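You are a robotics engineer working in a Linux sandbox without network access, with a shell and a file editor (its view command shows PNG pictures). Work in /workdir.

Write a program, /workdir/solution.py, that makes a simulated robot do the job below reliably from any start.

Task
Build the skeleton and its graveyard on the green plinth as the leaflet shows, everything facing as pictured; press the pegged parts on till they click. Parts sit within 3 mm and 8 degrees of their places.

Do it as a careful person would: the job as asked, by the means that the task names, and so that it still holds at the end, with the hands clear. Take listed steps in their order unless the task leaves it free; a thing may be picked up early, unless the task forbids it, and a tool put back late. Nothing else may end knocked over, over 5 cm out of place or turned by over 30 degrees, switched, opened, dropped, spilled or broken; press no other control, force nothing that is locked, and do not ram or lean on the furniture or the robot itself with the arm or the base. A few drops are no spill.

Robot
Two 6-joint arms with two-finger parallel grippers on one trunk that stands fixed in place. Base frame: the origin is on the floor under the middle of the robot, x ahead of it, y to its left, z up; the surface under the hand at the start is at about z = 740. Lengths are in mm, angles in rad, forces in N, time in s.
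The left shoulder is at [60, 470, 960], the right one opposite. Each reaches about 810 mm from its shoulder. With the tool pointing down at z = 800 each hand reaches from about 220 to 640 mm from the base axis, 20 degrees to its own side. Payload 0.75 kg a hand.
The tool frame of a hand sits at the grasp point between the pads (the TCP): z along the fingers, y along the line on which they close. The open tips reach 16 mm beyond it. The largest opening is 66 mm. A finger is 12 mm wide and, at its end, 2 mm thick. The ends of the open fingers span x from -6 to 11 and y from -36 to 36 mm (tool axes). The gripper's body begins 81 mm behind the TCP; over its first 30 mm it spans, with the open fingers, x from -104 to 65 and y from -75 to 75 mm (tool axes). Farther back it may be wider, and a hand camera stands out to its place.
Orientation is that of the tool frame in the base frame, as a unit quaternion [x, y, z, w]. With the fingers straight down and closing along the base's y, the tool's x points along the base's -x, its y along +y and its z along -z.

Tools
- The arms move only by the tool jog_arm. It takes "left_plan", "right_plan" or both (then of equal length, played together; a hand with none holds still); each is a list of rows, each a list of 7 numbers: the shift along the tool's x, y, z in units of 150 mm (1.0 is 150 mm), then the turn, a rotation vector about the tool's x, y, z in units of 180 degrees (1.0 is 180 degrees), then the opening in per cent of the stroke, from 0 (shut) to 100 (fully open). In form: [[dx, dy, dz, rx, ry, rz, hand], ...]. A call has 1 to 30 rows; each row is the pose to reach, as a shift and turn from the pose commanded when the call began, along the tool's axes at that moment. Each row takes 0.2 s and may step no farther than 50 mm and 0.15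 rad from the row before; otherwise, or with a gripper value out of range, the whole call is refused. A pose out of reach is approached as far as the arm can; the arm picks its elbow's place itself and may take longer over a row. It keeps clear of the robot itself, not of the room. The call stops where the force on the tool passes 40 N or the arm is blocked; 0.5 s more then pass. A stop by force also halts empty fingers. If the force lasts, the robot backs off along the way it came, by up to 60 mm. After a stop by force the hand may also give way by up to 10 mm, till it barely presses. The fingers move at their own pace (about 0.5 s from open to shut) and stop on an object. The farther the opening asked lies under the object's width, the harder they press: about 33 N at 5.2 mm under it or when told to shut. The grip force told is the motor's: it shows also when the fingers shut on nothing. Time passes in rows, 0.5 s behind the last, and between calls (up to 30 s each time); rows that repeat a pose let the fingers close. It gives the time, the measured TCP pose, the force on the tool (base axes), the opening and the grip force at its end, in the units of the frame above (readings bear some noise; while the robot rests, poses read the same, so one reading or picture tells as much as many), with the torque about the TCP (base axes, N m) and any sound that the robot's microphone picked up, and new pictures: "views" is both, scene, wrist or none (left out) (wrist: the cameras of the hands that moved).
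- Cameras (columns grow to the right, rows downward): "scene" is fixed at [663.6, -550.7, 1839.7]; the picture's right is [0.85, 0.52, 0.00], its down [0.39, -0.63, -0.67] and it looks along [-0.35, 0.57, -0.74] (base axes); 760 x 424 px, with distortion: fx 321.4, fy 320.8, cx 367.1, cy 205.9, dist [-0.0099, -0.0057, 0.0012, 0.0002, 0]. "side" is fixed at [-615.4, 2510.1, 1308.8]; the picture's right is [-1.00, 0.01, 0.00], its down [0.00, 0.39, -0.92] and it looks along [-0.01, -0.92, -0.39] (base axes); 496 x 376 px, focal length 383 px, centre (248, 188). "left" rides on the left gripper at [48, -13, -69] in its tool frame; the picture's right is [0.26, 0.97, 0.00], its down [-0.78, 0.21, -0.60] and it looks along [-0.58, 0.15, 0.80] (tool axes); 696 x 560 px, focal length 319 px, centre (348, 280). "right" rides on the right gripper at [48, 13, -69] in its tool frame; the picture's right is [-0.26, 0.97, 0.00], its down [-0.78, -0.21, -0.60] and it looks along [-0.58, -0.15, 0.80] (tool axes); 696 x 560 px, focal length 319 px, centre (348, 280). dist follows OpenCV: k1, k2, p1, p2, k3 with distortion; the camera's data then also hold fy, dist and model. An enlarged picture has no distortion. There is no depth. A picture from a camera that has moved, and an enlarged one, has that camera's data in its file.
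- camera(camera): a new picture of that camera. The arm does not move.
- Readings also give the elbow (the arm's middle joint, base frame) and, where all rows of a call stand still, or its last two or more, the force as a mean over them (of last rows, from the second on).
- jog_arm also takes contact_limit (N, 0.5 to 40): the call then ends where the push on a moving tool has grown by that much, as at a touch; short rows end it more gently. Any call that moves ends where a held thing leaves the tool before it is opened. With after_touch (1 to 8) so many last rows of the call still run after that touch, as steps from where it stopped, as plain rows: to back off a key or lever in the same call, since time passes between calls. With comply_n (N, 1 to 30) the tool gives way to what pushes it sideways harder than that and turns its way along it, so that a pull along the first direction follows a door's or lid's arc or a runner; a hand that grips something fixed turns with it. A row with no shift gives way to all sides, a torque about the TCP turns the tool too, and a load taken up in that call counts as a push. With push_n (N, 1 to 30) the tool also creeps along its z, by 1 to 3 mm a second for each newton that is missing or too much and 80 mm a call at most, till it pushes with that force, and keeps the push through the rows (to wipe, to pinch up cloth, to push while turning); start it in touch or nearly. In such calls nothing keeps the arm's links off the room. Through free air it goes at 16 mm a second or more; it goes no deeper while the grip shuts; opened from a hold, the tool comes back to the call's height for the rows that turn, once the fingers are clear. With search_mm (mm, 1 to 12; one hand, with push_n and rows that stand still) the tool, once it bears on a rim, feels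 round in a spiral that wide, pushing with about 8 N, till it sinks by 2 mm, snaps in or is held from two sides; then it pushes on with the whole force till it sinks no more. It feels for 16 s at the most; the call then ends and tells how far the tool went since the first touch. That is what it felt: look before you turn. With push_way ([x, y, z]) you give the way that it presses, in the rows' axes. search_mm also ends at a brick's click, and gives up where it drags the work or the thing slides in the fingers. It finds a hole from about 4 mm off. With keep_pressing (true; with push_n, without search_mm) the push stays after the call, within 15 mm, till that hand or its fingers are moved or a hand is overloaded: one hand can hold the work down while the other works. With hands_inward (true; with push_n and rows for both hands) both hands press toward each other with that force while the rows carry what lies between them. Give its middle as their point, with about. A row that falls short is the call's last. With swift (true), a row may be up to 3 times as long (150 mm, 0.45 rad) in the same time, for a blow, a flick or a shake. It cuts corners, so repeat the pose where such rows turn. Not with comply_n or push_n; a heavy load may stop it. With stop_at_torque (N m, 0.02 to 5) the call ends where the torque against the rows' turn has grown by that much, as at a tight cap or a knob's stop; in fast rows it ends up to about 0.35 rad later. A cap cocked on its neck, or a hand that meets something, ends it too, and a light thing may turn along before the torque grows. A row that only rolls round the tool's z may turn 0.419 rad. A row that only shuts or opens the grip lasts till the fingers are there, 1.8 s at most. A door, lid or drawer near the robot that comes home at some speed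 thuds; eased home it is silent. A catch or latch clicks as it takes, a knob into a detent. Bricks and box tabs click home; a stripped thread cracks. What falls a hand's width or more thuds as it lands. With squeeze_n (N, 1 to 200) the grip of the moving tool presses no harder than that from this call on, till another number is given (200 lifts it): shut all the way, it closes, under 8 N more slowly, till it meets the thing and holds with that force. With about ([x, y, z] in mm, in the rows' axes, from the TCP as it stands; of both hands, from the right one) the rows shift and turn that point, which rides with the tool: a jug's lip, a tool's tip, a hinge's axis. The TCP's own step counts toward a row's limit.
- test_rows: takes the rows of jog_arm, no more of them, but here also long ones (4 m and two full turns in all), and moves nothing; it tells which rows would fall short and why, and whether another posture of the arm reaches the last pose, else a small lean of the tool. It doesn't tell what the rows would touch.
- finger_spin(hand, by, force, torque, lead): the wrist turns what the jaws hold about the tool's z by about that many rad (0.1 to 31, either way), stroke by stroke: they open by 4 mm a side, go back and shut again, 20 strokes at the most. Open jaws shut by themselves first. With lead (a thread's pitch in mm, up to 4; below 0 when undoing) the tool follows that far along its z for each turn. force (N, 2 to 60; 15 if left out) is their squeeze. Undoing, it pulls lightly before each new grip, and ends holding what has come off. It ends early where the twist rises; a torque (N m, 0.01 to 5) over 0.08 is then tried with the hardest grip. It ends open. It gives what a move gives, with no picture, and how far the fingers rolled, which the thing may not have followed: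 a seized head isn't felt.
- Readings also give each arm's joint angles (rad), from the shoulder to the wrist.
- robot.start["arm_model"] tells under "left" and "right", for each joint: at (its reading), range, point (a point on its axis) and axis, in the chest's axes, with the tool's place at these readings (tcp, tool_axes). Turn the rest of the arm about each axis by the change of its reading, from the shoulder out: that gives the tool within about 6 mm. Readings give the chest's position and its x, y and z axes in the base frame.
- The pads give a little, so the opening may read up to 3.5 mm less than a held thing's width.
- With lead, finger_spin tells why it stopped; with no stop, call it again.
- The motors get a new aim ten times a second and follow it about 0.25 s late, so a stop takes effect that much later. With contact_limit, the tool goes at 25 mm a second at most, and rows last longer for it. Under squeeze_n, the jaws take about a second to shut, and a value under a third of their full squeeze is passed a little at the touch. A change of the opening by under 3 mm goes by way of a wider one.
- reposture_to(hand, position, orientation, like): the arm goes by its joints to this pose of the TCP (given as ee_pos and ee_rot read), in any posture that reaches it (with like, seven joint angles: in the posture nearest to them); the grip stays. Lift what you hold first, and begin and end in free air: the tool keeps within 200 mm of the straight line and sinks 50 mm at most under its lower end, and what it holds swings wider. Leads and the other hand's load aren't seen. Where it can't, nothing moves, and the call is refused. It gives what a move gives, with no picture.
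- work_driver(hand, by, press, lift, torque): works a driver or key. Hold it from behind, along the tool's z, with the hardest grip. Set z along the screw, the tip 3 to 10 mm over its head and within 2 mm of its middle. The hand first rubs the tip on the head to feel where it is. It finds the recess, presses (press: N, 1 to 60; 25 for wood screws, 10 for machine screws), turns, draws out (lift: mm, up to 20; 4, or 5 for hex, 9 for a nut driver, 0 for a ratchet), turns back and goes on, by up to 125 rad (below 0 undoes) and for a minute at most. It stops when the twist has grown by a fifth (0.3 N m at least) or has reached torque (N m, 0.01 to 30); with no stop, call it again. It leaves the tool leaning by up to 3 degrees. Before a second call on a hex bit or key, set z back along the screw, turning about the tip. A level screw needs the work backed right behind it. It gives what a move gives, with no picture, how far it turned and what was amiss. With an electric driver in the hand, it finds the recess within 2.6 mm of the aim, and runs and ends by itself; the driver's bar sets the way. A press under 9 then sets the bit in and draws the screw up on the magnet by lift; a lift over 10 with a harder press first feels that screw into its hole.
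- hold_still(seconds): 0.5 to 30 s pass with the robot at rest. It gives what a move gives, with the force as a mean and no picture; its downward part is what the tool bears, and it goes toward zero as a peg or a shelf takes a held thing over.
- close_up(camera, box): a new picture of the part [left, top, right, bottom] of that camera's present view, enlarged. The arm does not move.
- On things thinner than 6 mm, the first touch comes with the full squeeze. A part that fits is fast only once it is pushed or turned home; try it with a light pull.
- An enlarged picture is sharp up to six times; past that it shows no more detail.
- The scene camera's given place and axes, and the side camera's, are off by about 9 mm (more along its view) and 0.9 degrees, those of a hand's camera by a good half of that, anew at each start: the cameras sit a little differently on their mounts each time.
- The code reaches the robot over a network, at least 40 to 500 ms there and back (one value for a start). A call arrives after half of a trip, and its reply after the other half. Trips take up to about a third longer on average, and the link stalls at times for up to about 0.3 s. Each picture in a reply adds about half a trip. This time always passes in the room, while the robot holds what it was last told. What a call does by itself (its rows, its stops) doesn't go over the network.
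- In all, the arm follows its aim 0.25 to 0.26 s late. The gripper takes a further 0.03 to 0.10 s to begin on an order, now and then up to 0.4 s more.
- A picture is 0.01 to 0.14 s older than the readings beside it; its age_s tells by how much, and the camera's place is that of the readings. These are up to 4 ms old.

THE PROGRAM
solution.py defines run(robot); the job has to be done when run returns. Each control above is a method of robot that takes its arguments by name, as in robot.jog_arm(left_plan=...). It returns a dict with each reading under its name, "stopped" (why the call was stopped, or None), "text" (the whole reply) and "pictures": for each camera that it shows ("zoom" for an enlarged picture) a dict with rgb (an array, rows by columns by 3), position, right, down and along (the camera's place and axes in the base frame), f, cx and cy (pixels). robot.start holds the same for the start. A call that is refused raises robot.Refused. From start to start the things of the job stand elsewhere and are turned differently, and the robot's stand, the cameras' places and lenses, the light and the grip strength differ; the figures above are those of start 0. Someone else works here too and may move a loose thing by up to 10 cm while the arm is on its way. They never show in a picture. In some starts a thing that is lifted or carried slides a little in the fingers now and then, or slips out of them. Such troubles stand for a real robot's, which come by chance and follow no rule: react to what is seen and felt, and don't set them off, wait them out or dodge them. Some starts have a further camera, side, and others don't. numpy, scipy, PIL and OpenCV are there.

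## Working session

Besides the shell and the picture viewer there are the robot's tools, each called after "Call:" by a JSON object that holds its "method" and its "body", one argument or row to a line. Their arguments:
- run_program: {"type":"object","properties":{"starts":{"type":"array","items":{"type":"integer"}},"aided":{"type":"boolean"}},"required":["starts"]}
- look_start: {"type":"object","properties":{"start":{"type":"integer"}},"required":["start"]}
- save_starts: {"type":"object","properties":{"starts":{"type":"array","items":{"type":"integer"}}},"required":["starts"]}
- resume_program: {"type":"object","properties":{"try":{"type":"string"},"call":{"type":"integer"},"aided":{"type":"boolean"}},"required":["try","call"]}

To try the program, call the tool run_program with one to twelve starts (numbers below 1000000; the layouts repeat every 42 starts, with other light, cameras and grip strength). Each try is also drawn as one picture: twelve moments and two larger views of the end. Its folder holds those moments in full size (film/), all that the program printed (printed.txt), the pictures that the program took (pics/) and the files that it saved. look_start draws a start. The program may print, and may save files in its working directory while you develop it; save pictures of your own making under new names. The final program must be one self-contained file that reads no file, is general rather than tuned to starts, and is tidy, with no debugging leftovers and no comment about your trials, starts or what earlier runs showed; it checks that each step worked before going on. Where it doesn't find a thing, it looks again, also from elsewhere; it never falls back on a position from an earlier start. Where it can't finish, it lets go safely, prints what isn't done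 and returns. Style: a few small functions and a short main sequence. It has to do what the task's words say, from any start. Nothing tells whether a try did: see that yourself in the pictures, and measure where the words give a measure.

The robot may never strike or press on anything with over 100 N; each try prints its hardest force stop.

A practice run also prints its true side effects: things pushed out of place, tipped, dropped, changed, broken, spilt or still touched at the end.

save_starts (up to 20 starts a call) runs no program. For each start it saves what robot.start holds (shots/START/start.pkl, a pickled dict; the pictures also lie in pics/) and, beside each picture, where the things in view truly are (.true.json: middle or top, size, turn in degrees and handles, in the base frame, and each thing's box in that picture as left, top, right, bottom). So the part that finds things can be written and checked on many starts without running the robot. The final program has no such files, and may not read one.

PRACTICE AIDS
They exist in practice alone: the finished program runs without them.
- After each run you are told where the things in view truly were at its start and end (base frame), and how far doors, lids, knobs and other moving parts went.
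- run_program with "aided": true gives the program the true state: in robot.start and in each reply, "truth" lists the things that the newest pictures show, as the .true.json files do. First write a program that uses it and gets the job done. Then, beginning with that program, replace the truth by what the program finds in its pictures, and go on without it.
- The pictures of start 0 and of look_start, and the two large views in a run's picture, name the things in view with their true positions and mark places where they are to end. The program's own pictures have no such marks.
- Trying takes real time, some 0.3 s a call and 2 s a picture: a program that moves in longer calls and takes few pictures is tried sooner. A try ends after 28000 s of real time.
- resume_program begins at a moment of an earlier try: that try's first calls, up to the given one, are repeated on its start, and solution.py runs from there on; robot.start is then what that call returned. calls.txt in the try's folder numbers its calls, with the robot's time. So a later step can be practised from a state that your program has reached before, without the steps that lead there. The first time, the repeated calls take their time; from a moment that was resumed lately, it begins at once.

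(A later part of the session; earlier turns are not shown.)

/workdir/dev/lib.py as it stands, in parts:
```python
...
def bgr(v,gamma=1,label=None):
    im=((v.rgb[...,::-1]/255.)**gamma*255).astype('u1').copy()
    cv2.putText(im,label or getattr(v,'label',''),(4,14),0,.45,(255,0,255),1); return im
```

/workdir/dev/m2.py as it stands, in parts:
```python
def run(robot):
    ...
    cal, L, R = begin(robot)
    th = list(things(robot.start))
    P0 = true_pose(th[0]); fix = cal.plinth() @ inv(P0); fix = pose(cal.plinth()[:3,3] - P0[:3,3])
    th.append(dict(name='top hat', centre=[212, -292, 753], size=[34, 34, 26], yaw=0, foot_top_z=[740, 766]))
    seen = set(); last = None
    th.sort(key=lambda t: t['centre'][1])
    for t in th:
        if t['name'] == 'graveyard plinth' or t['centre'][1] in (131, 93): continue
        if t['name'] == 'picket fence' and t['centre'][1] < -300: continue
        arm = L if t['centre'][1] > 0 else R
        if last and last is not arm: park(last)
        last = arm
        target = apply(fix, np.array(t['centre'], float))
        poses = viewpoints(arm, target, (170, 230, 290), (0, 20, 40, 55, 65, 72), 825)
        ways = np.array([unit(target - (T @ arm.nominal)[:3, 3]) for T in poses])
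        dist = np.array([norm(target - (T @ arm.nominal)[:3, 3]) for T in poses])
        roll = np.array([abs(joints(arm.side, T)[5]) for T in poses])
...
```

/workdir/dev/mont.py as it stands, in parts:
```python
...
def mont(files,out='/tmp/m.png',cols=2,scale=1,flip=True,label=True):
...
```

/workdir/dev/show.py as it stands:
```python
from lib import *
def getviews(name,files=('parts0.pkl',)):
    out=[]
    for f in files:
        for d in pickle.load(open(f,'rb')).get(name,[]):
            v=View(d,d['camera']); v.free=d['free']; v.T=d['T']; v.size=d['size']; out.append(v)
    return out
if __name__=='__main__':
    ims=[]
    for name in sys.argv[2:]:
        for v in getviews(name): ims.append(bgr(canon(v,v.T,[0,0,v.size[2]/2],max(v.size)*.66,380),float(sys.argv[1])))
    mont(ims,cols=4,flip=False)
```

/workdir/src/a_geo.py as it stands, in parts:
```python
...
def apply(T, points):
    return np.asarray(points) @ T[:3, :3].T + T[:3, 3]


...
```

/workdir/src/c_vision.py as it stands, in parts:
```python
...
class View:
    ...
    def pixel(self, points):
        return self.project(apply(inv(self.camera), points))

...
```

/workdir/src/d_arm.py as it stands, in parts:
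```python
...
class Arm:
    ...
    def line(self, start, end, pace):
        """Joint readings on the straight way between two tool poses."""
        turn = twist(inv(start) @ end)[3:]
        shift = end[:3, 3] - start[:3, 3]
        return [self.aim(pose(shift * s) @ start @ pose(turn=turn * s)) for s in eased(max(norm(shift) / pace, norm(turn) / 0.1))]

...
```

View /tmp/m1.png

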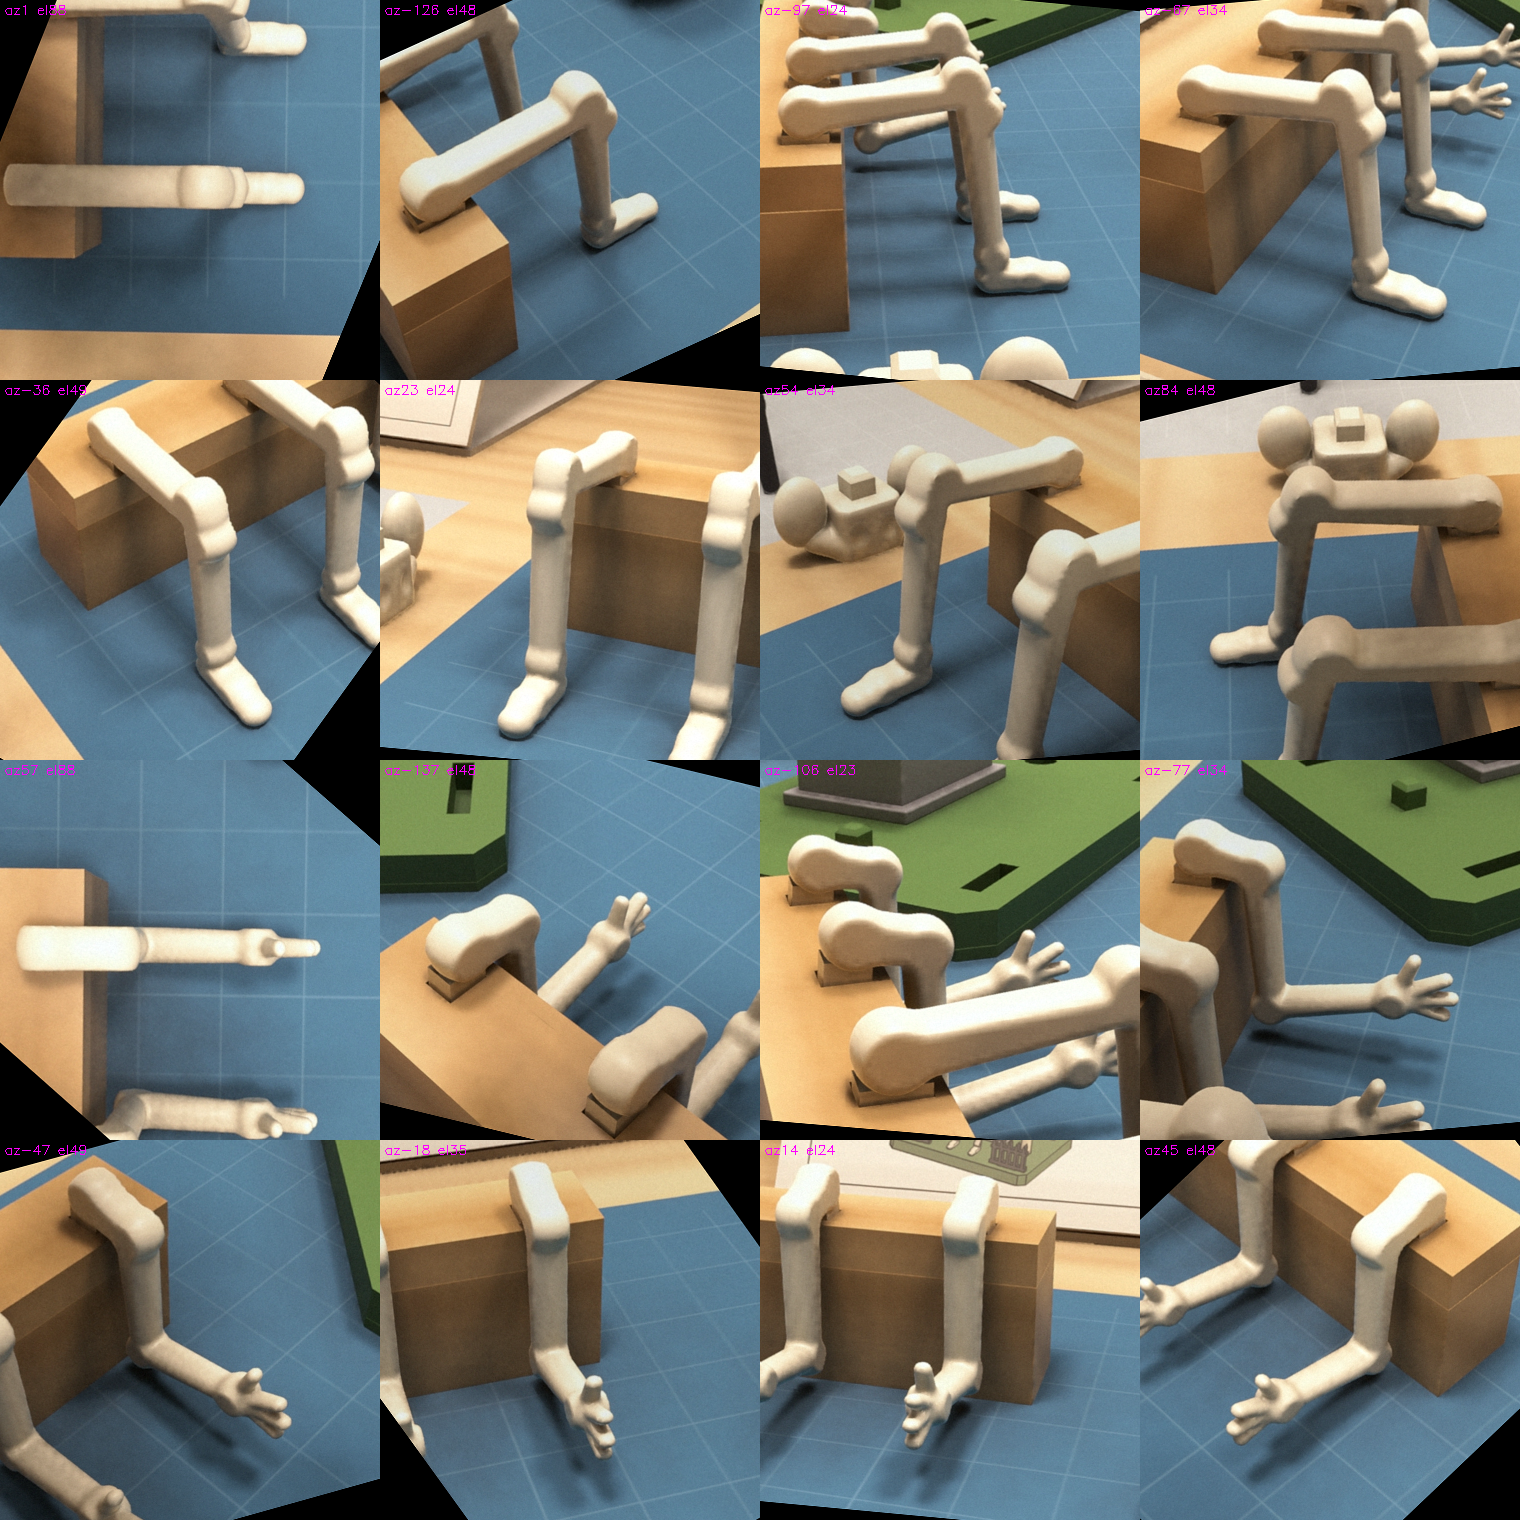

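View /tmp/m2.png

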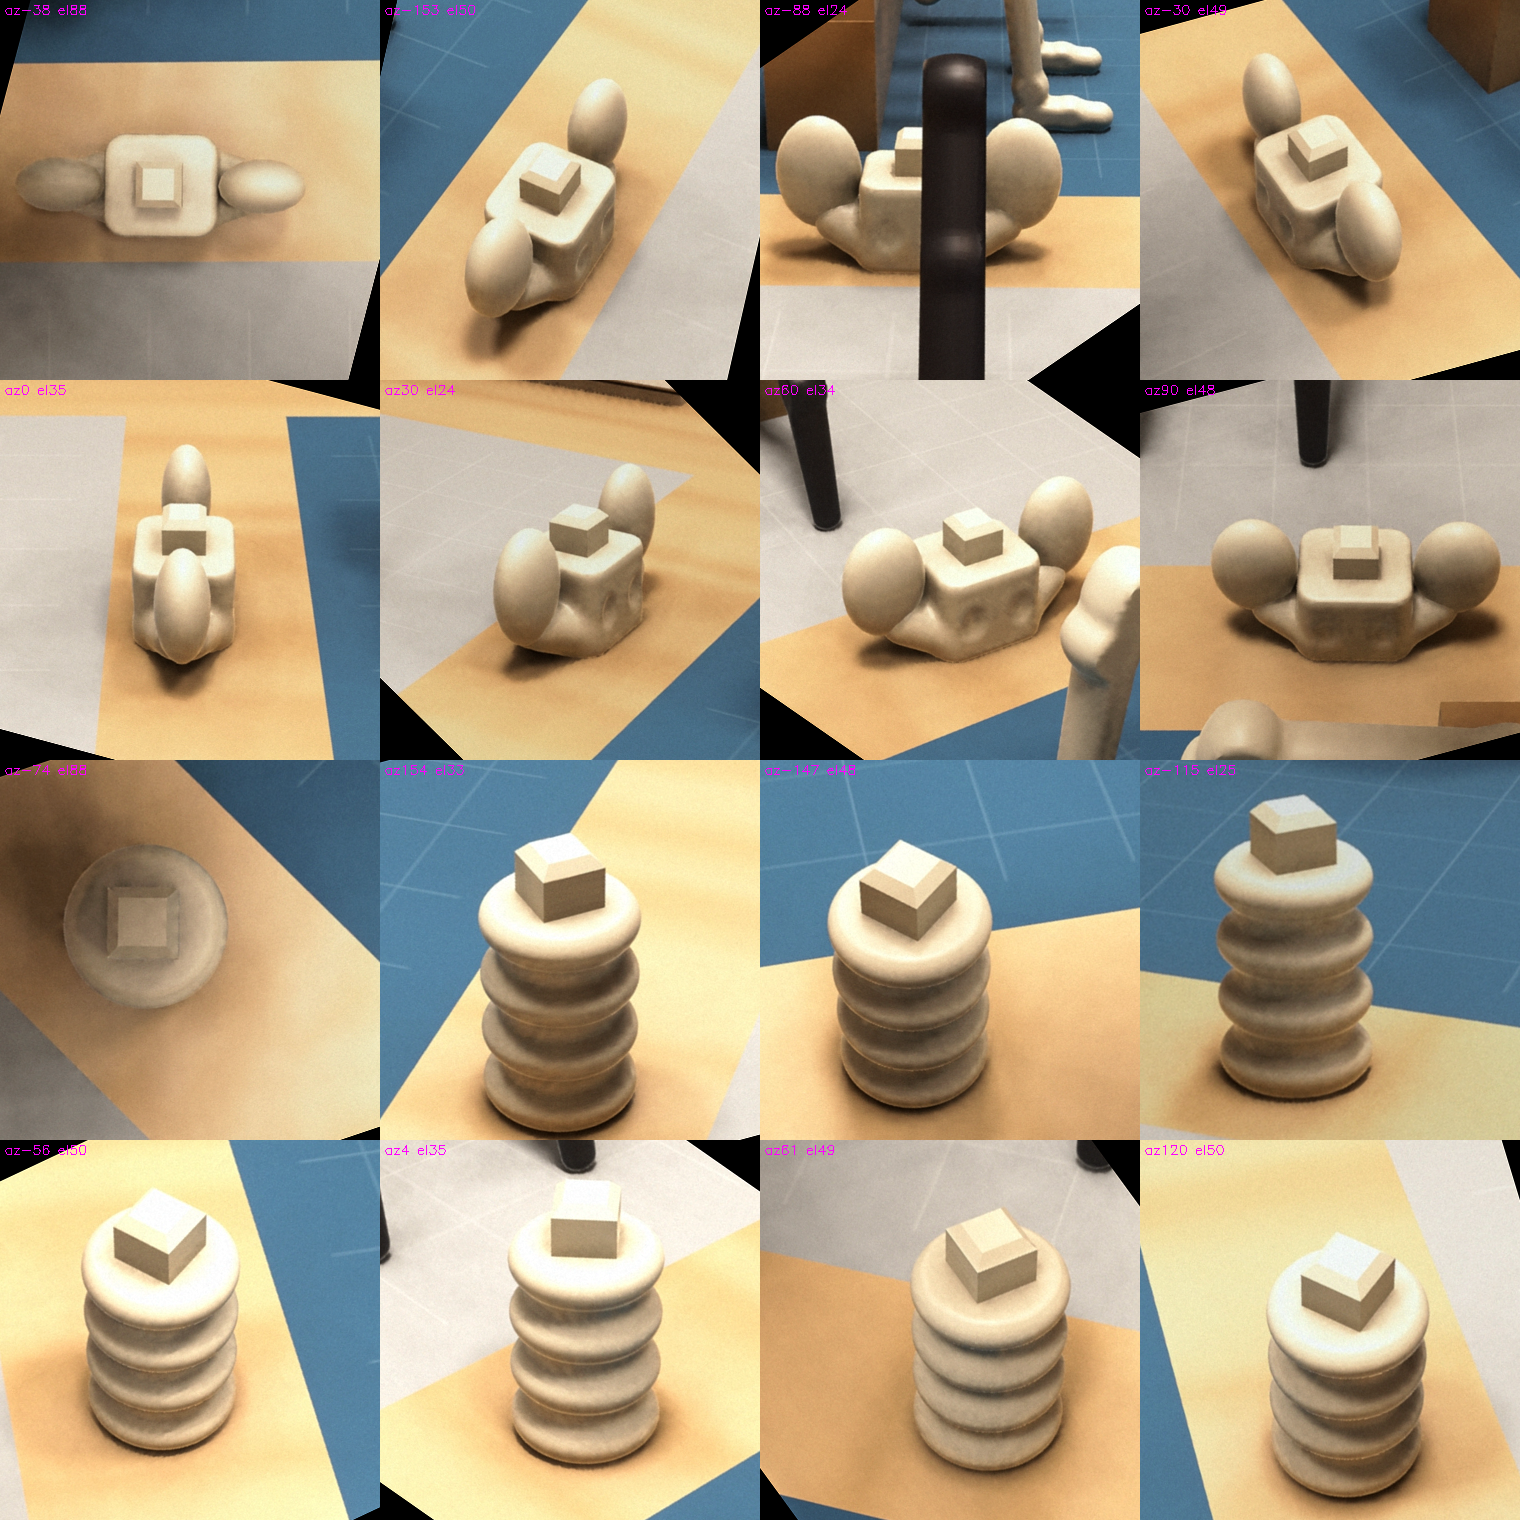

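View /tmp/m3.png

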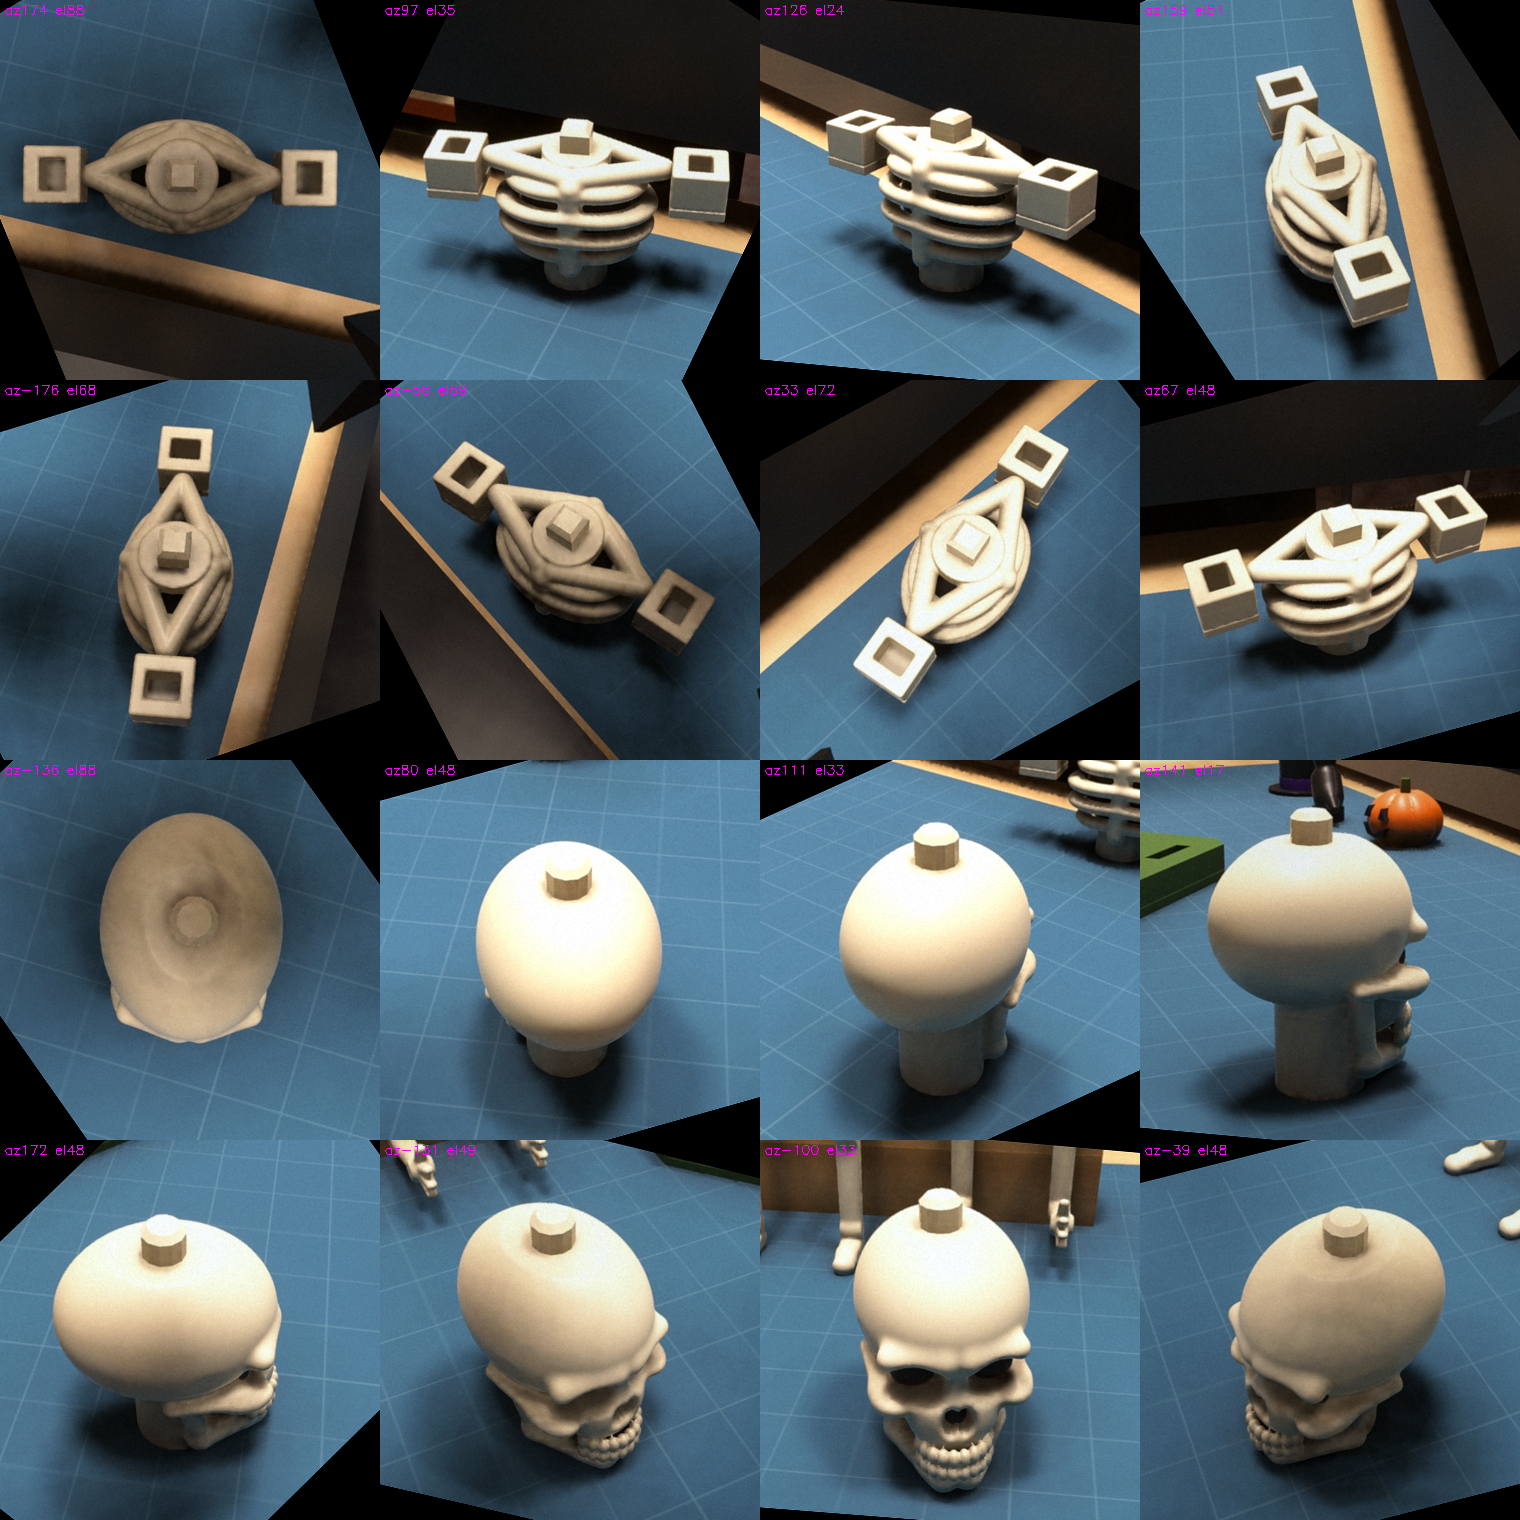

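View /tmp/m.png

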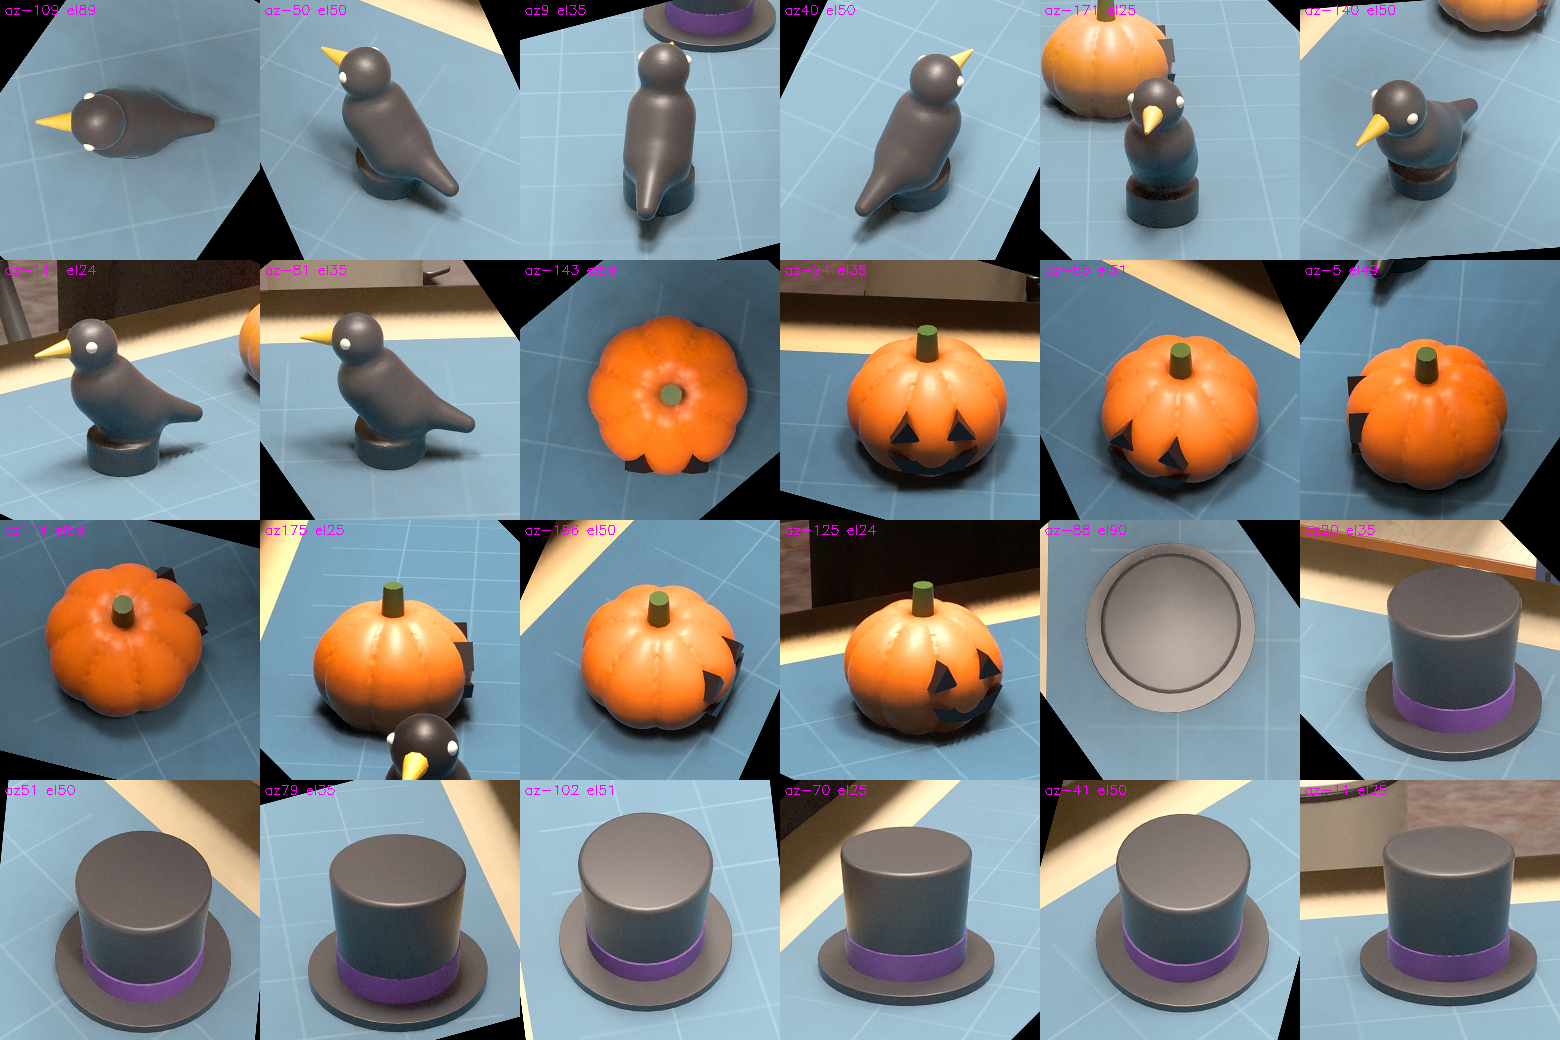

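```bash
cd /workdir/dev; cat > rect.py <<'E'
from show import *
def rect(v,T,plane,off,w,h,k,gamma=1,z0=-2):
    xs=(np.arange(int(w*k))+.5)/k-w/2; zs=(h+z0)-(np.arange(int(h*k))+.5)/k
    A,B=np.meshgrid(xs,zs); O=np.full_like(A,off)
    P={'xz':(A,O,B),'yz':(O,A,B),'xy':(A,B,O)}[plane]
    im=cv2.remap(bgr(v,gamma,' '),v.pixel(apply(T,np.stack(P,-1))).astype('f'),None,cv2.INTER_CUBIC); g=im.copy()
    for x in range(-100,101,5):
        u=int(round((x+w/2)*k)); cv2.line(g,(u,0),(u,9999),(0,255,255) if x%10 else (0,0,255),1)
        u2=int(round((h+z0-x)*k)); cv2.line(g,(0,u2),(9999,u2),(0,255,255) if x%10 else (0,0,255),1)
    im=cv2.addWeighted(im,.65,g,.35,0)
    for x in range(-100,101,10):
        cv2.putText(im,str(x),(int((x+w/2)*k)-8,im.shape[0]-3),0,.4,(255,0,255),1); cv2.putText(im,str(x),(1,int((h+z0-x)*k)+4),0,.4,(255,0,255),1)
    return im
if __name__=='__main__':
    L=[('gravestone',3,'xz',-4,1),('grave cross',4,'xz',-4,1),('picket fence',3,'xz',-3,.6),('leg bone',2,'xz',-3,1),('arm bone',3,'xz',-3,1),('toy candle',6,'yz',0,1)]
    mont([rect(getviews(n)[i],getviews(n)[i].T,p,o,76,78,7,g) for n,i,p,o,g in L],cols=3,flip=False)
E
rm /tmp/m.png; python rect.py
```

```text
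(no output)
```

View /tmp/m.png

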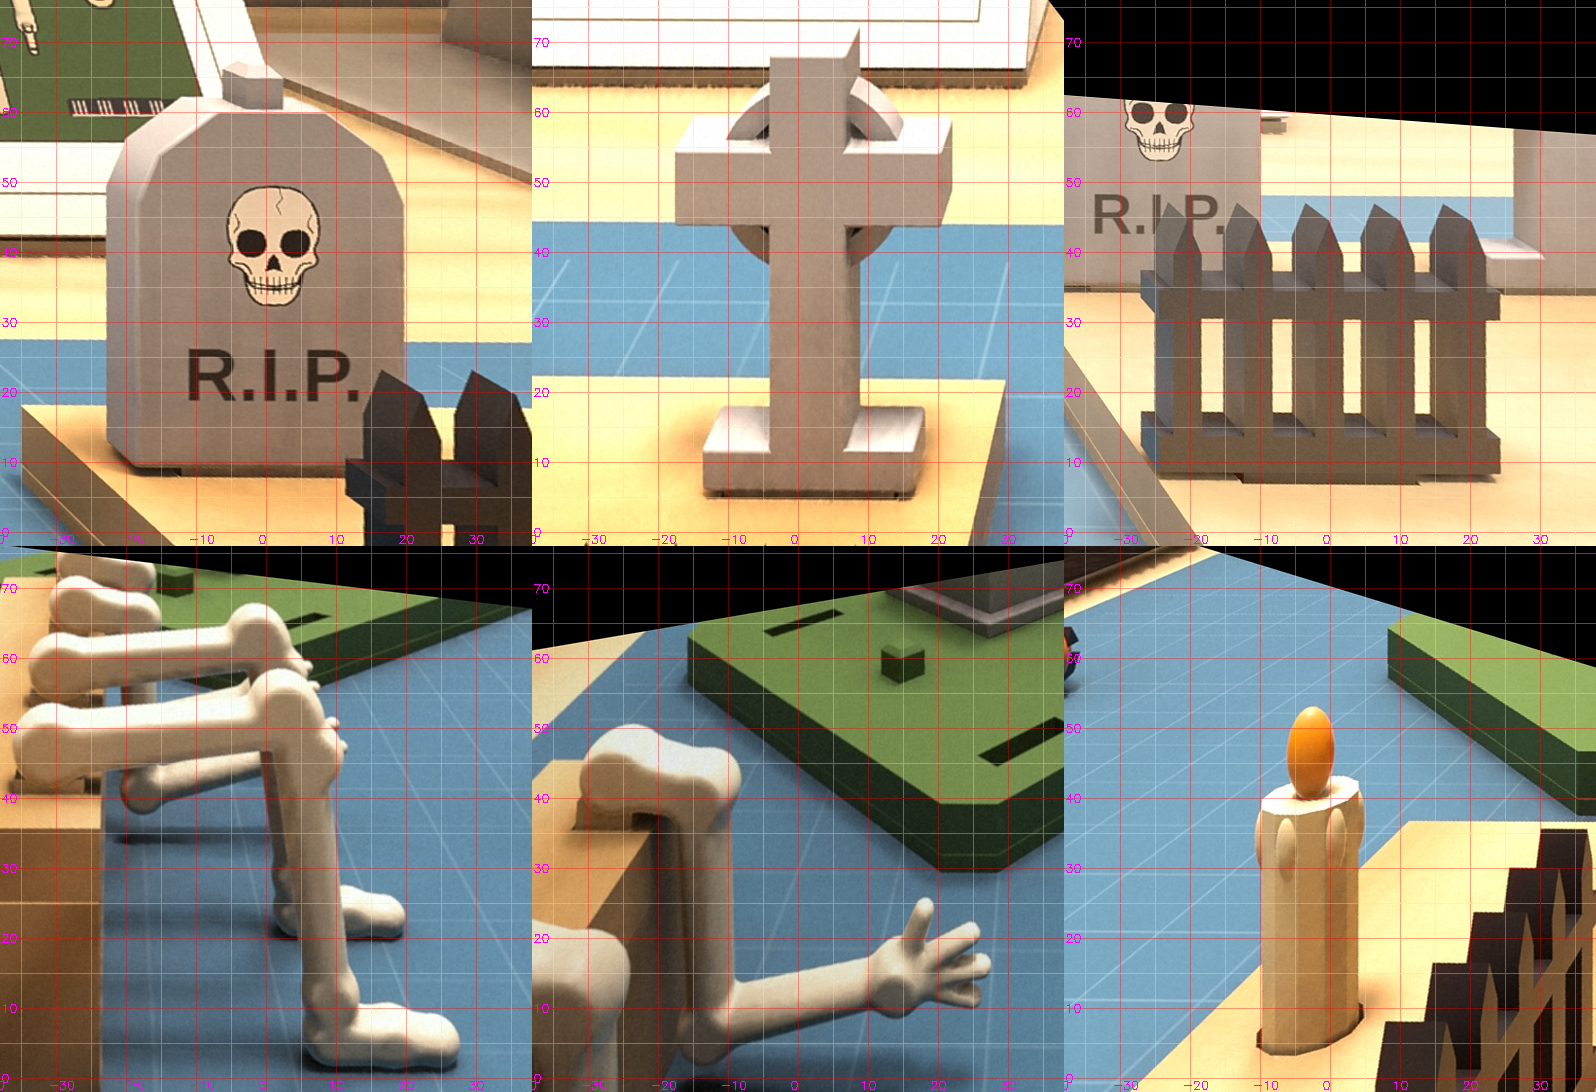

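```bash
cd /workdir/dev; rm /tmp/m.png; python - <<'E'
from rect import *
L=[('pelvis',2,'xz',0,1),('ribcage',2,'xz',0,1),('ribcage',1,'xz',0,1),('grinning skull',3,'yz',0,1),('grinning skull',6,'xz',-18,1),('grinning skull',4,'yz',0,1)]
a=[rect(getviews(n)[i],getviews(n)[i].T,p,o,90,76,5.8,g) for n,i,p,o,g in L]
L=[('raven',6,'xz',0,.6),('grinning pumpkin',3+2,'yz',0,1),('top hat',5,'xz',0,.6)]
a+=[rect(getviews(n)[i],getviews(n)[i].T,p,o,52,44,10,g,-5) for n,i,p,o,g in L]
mont(a,cols=3,flip=False)
E
```

```text
(no output)
```

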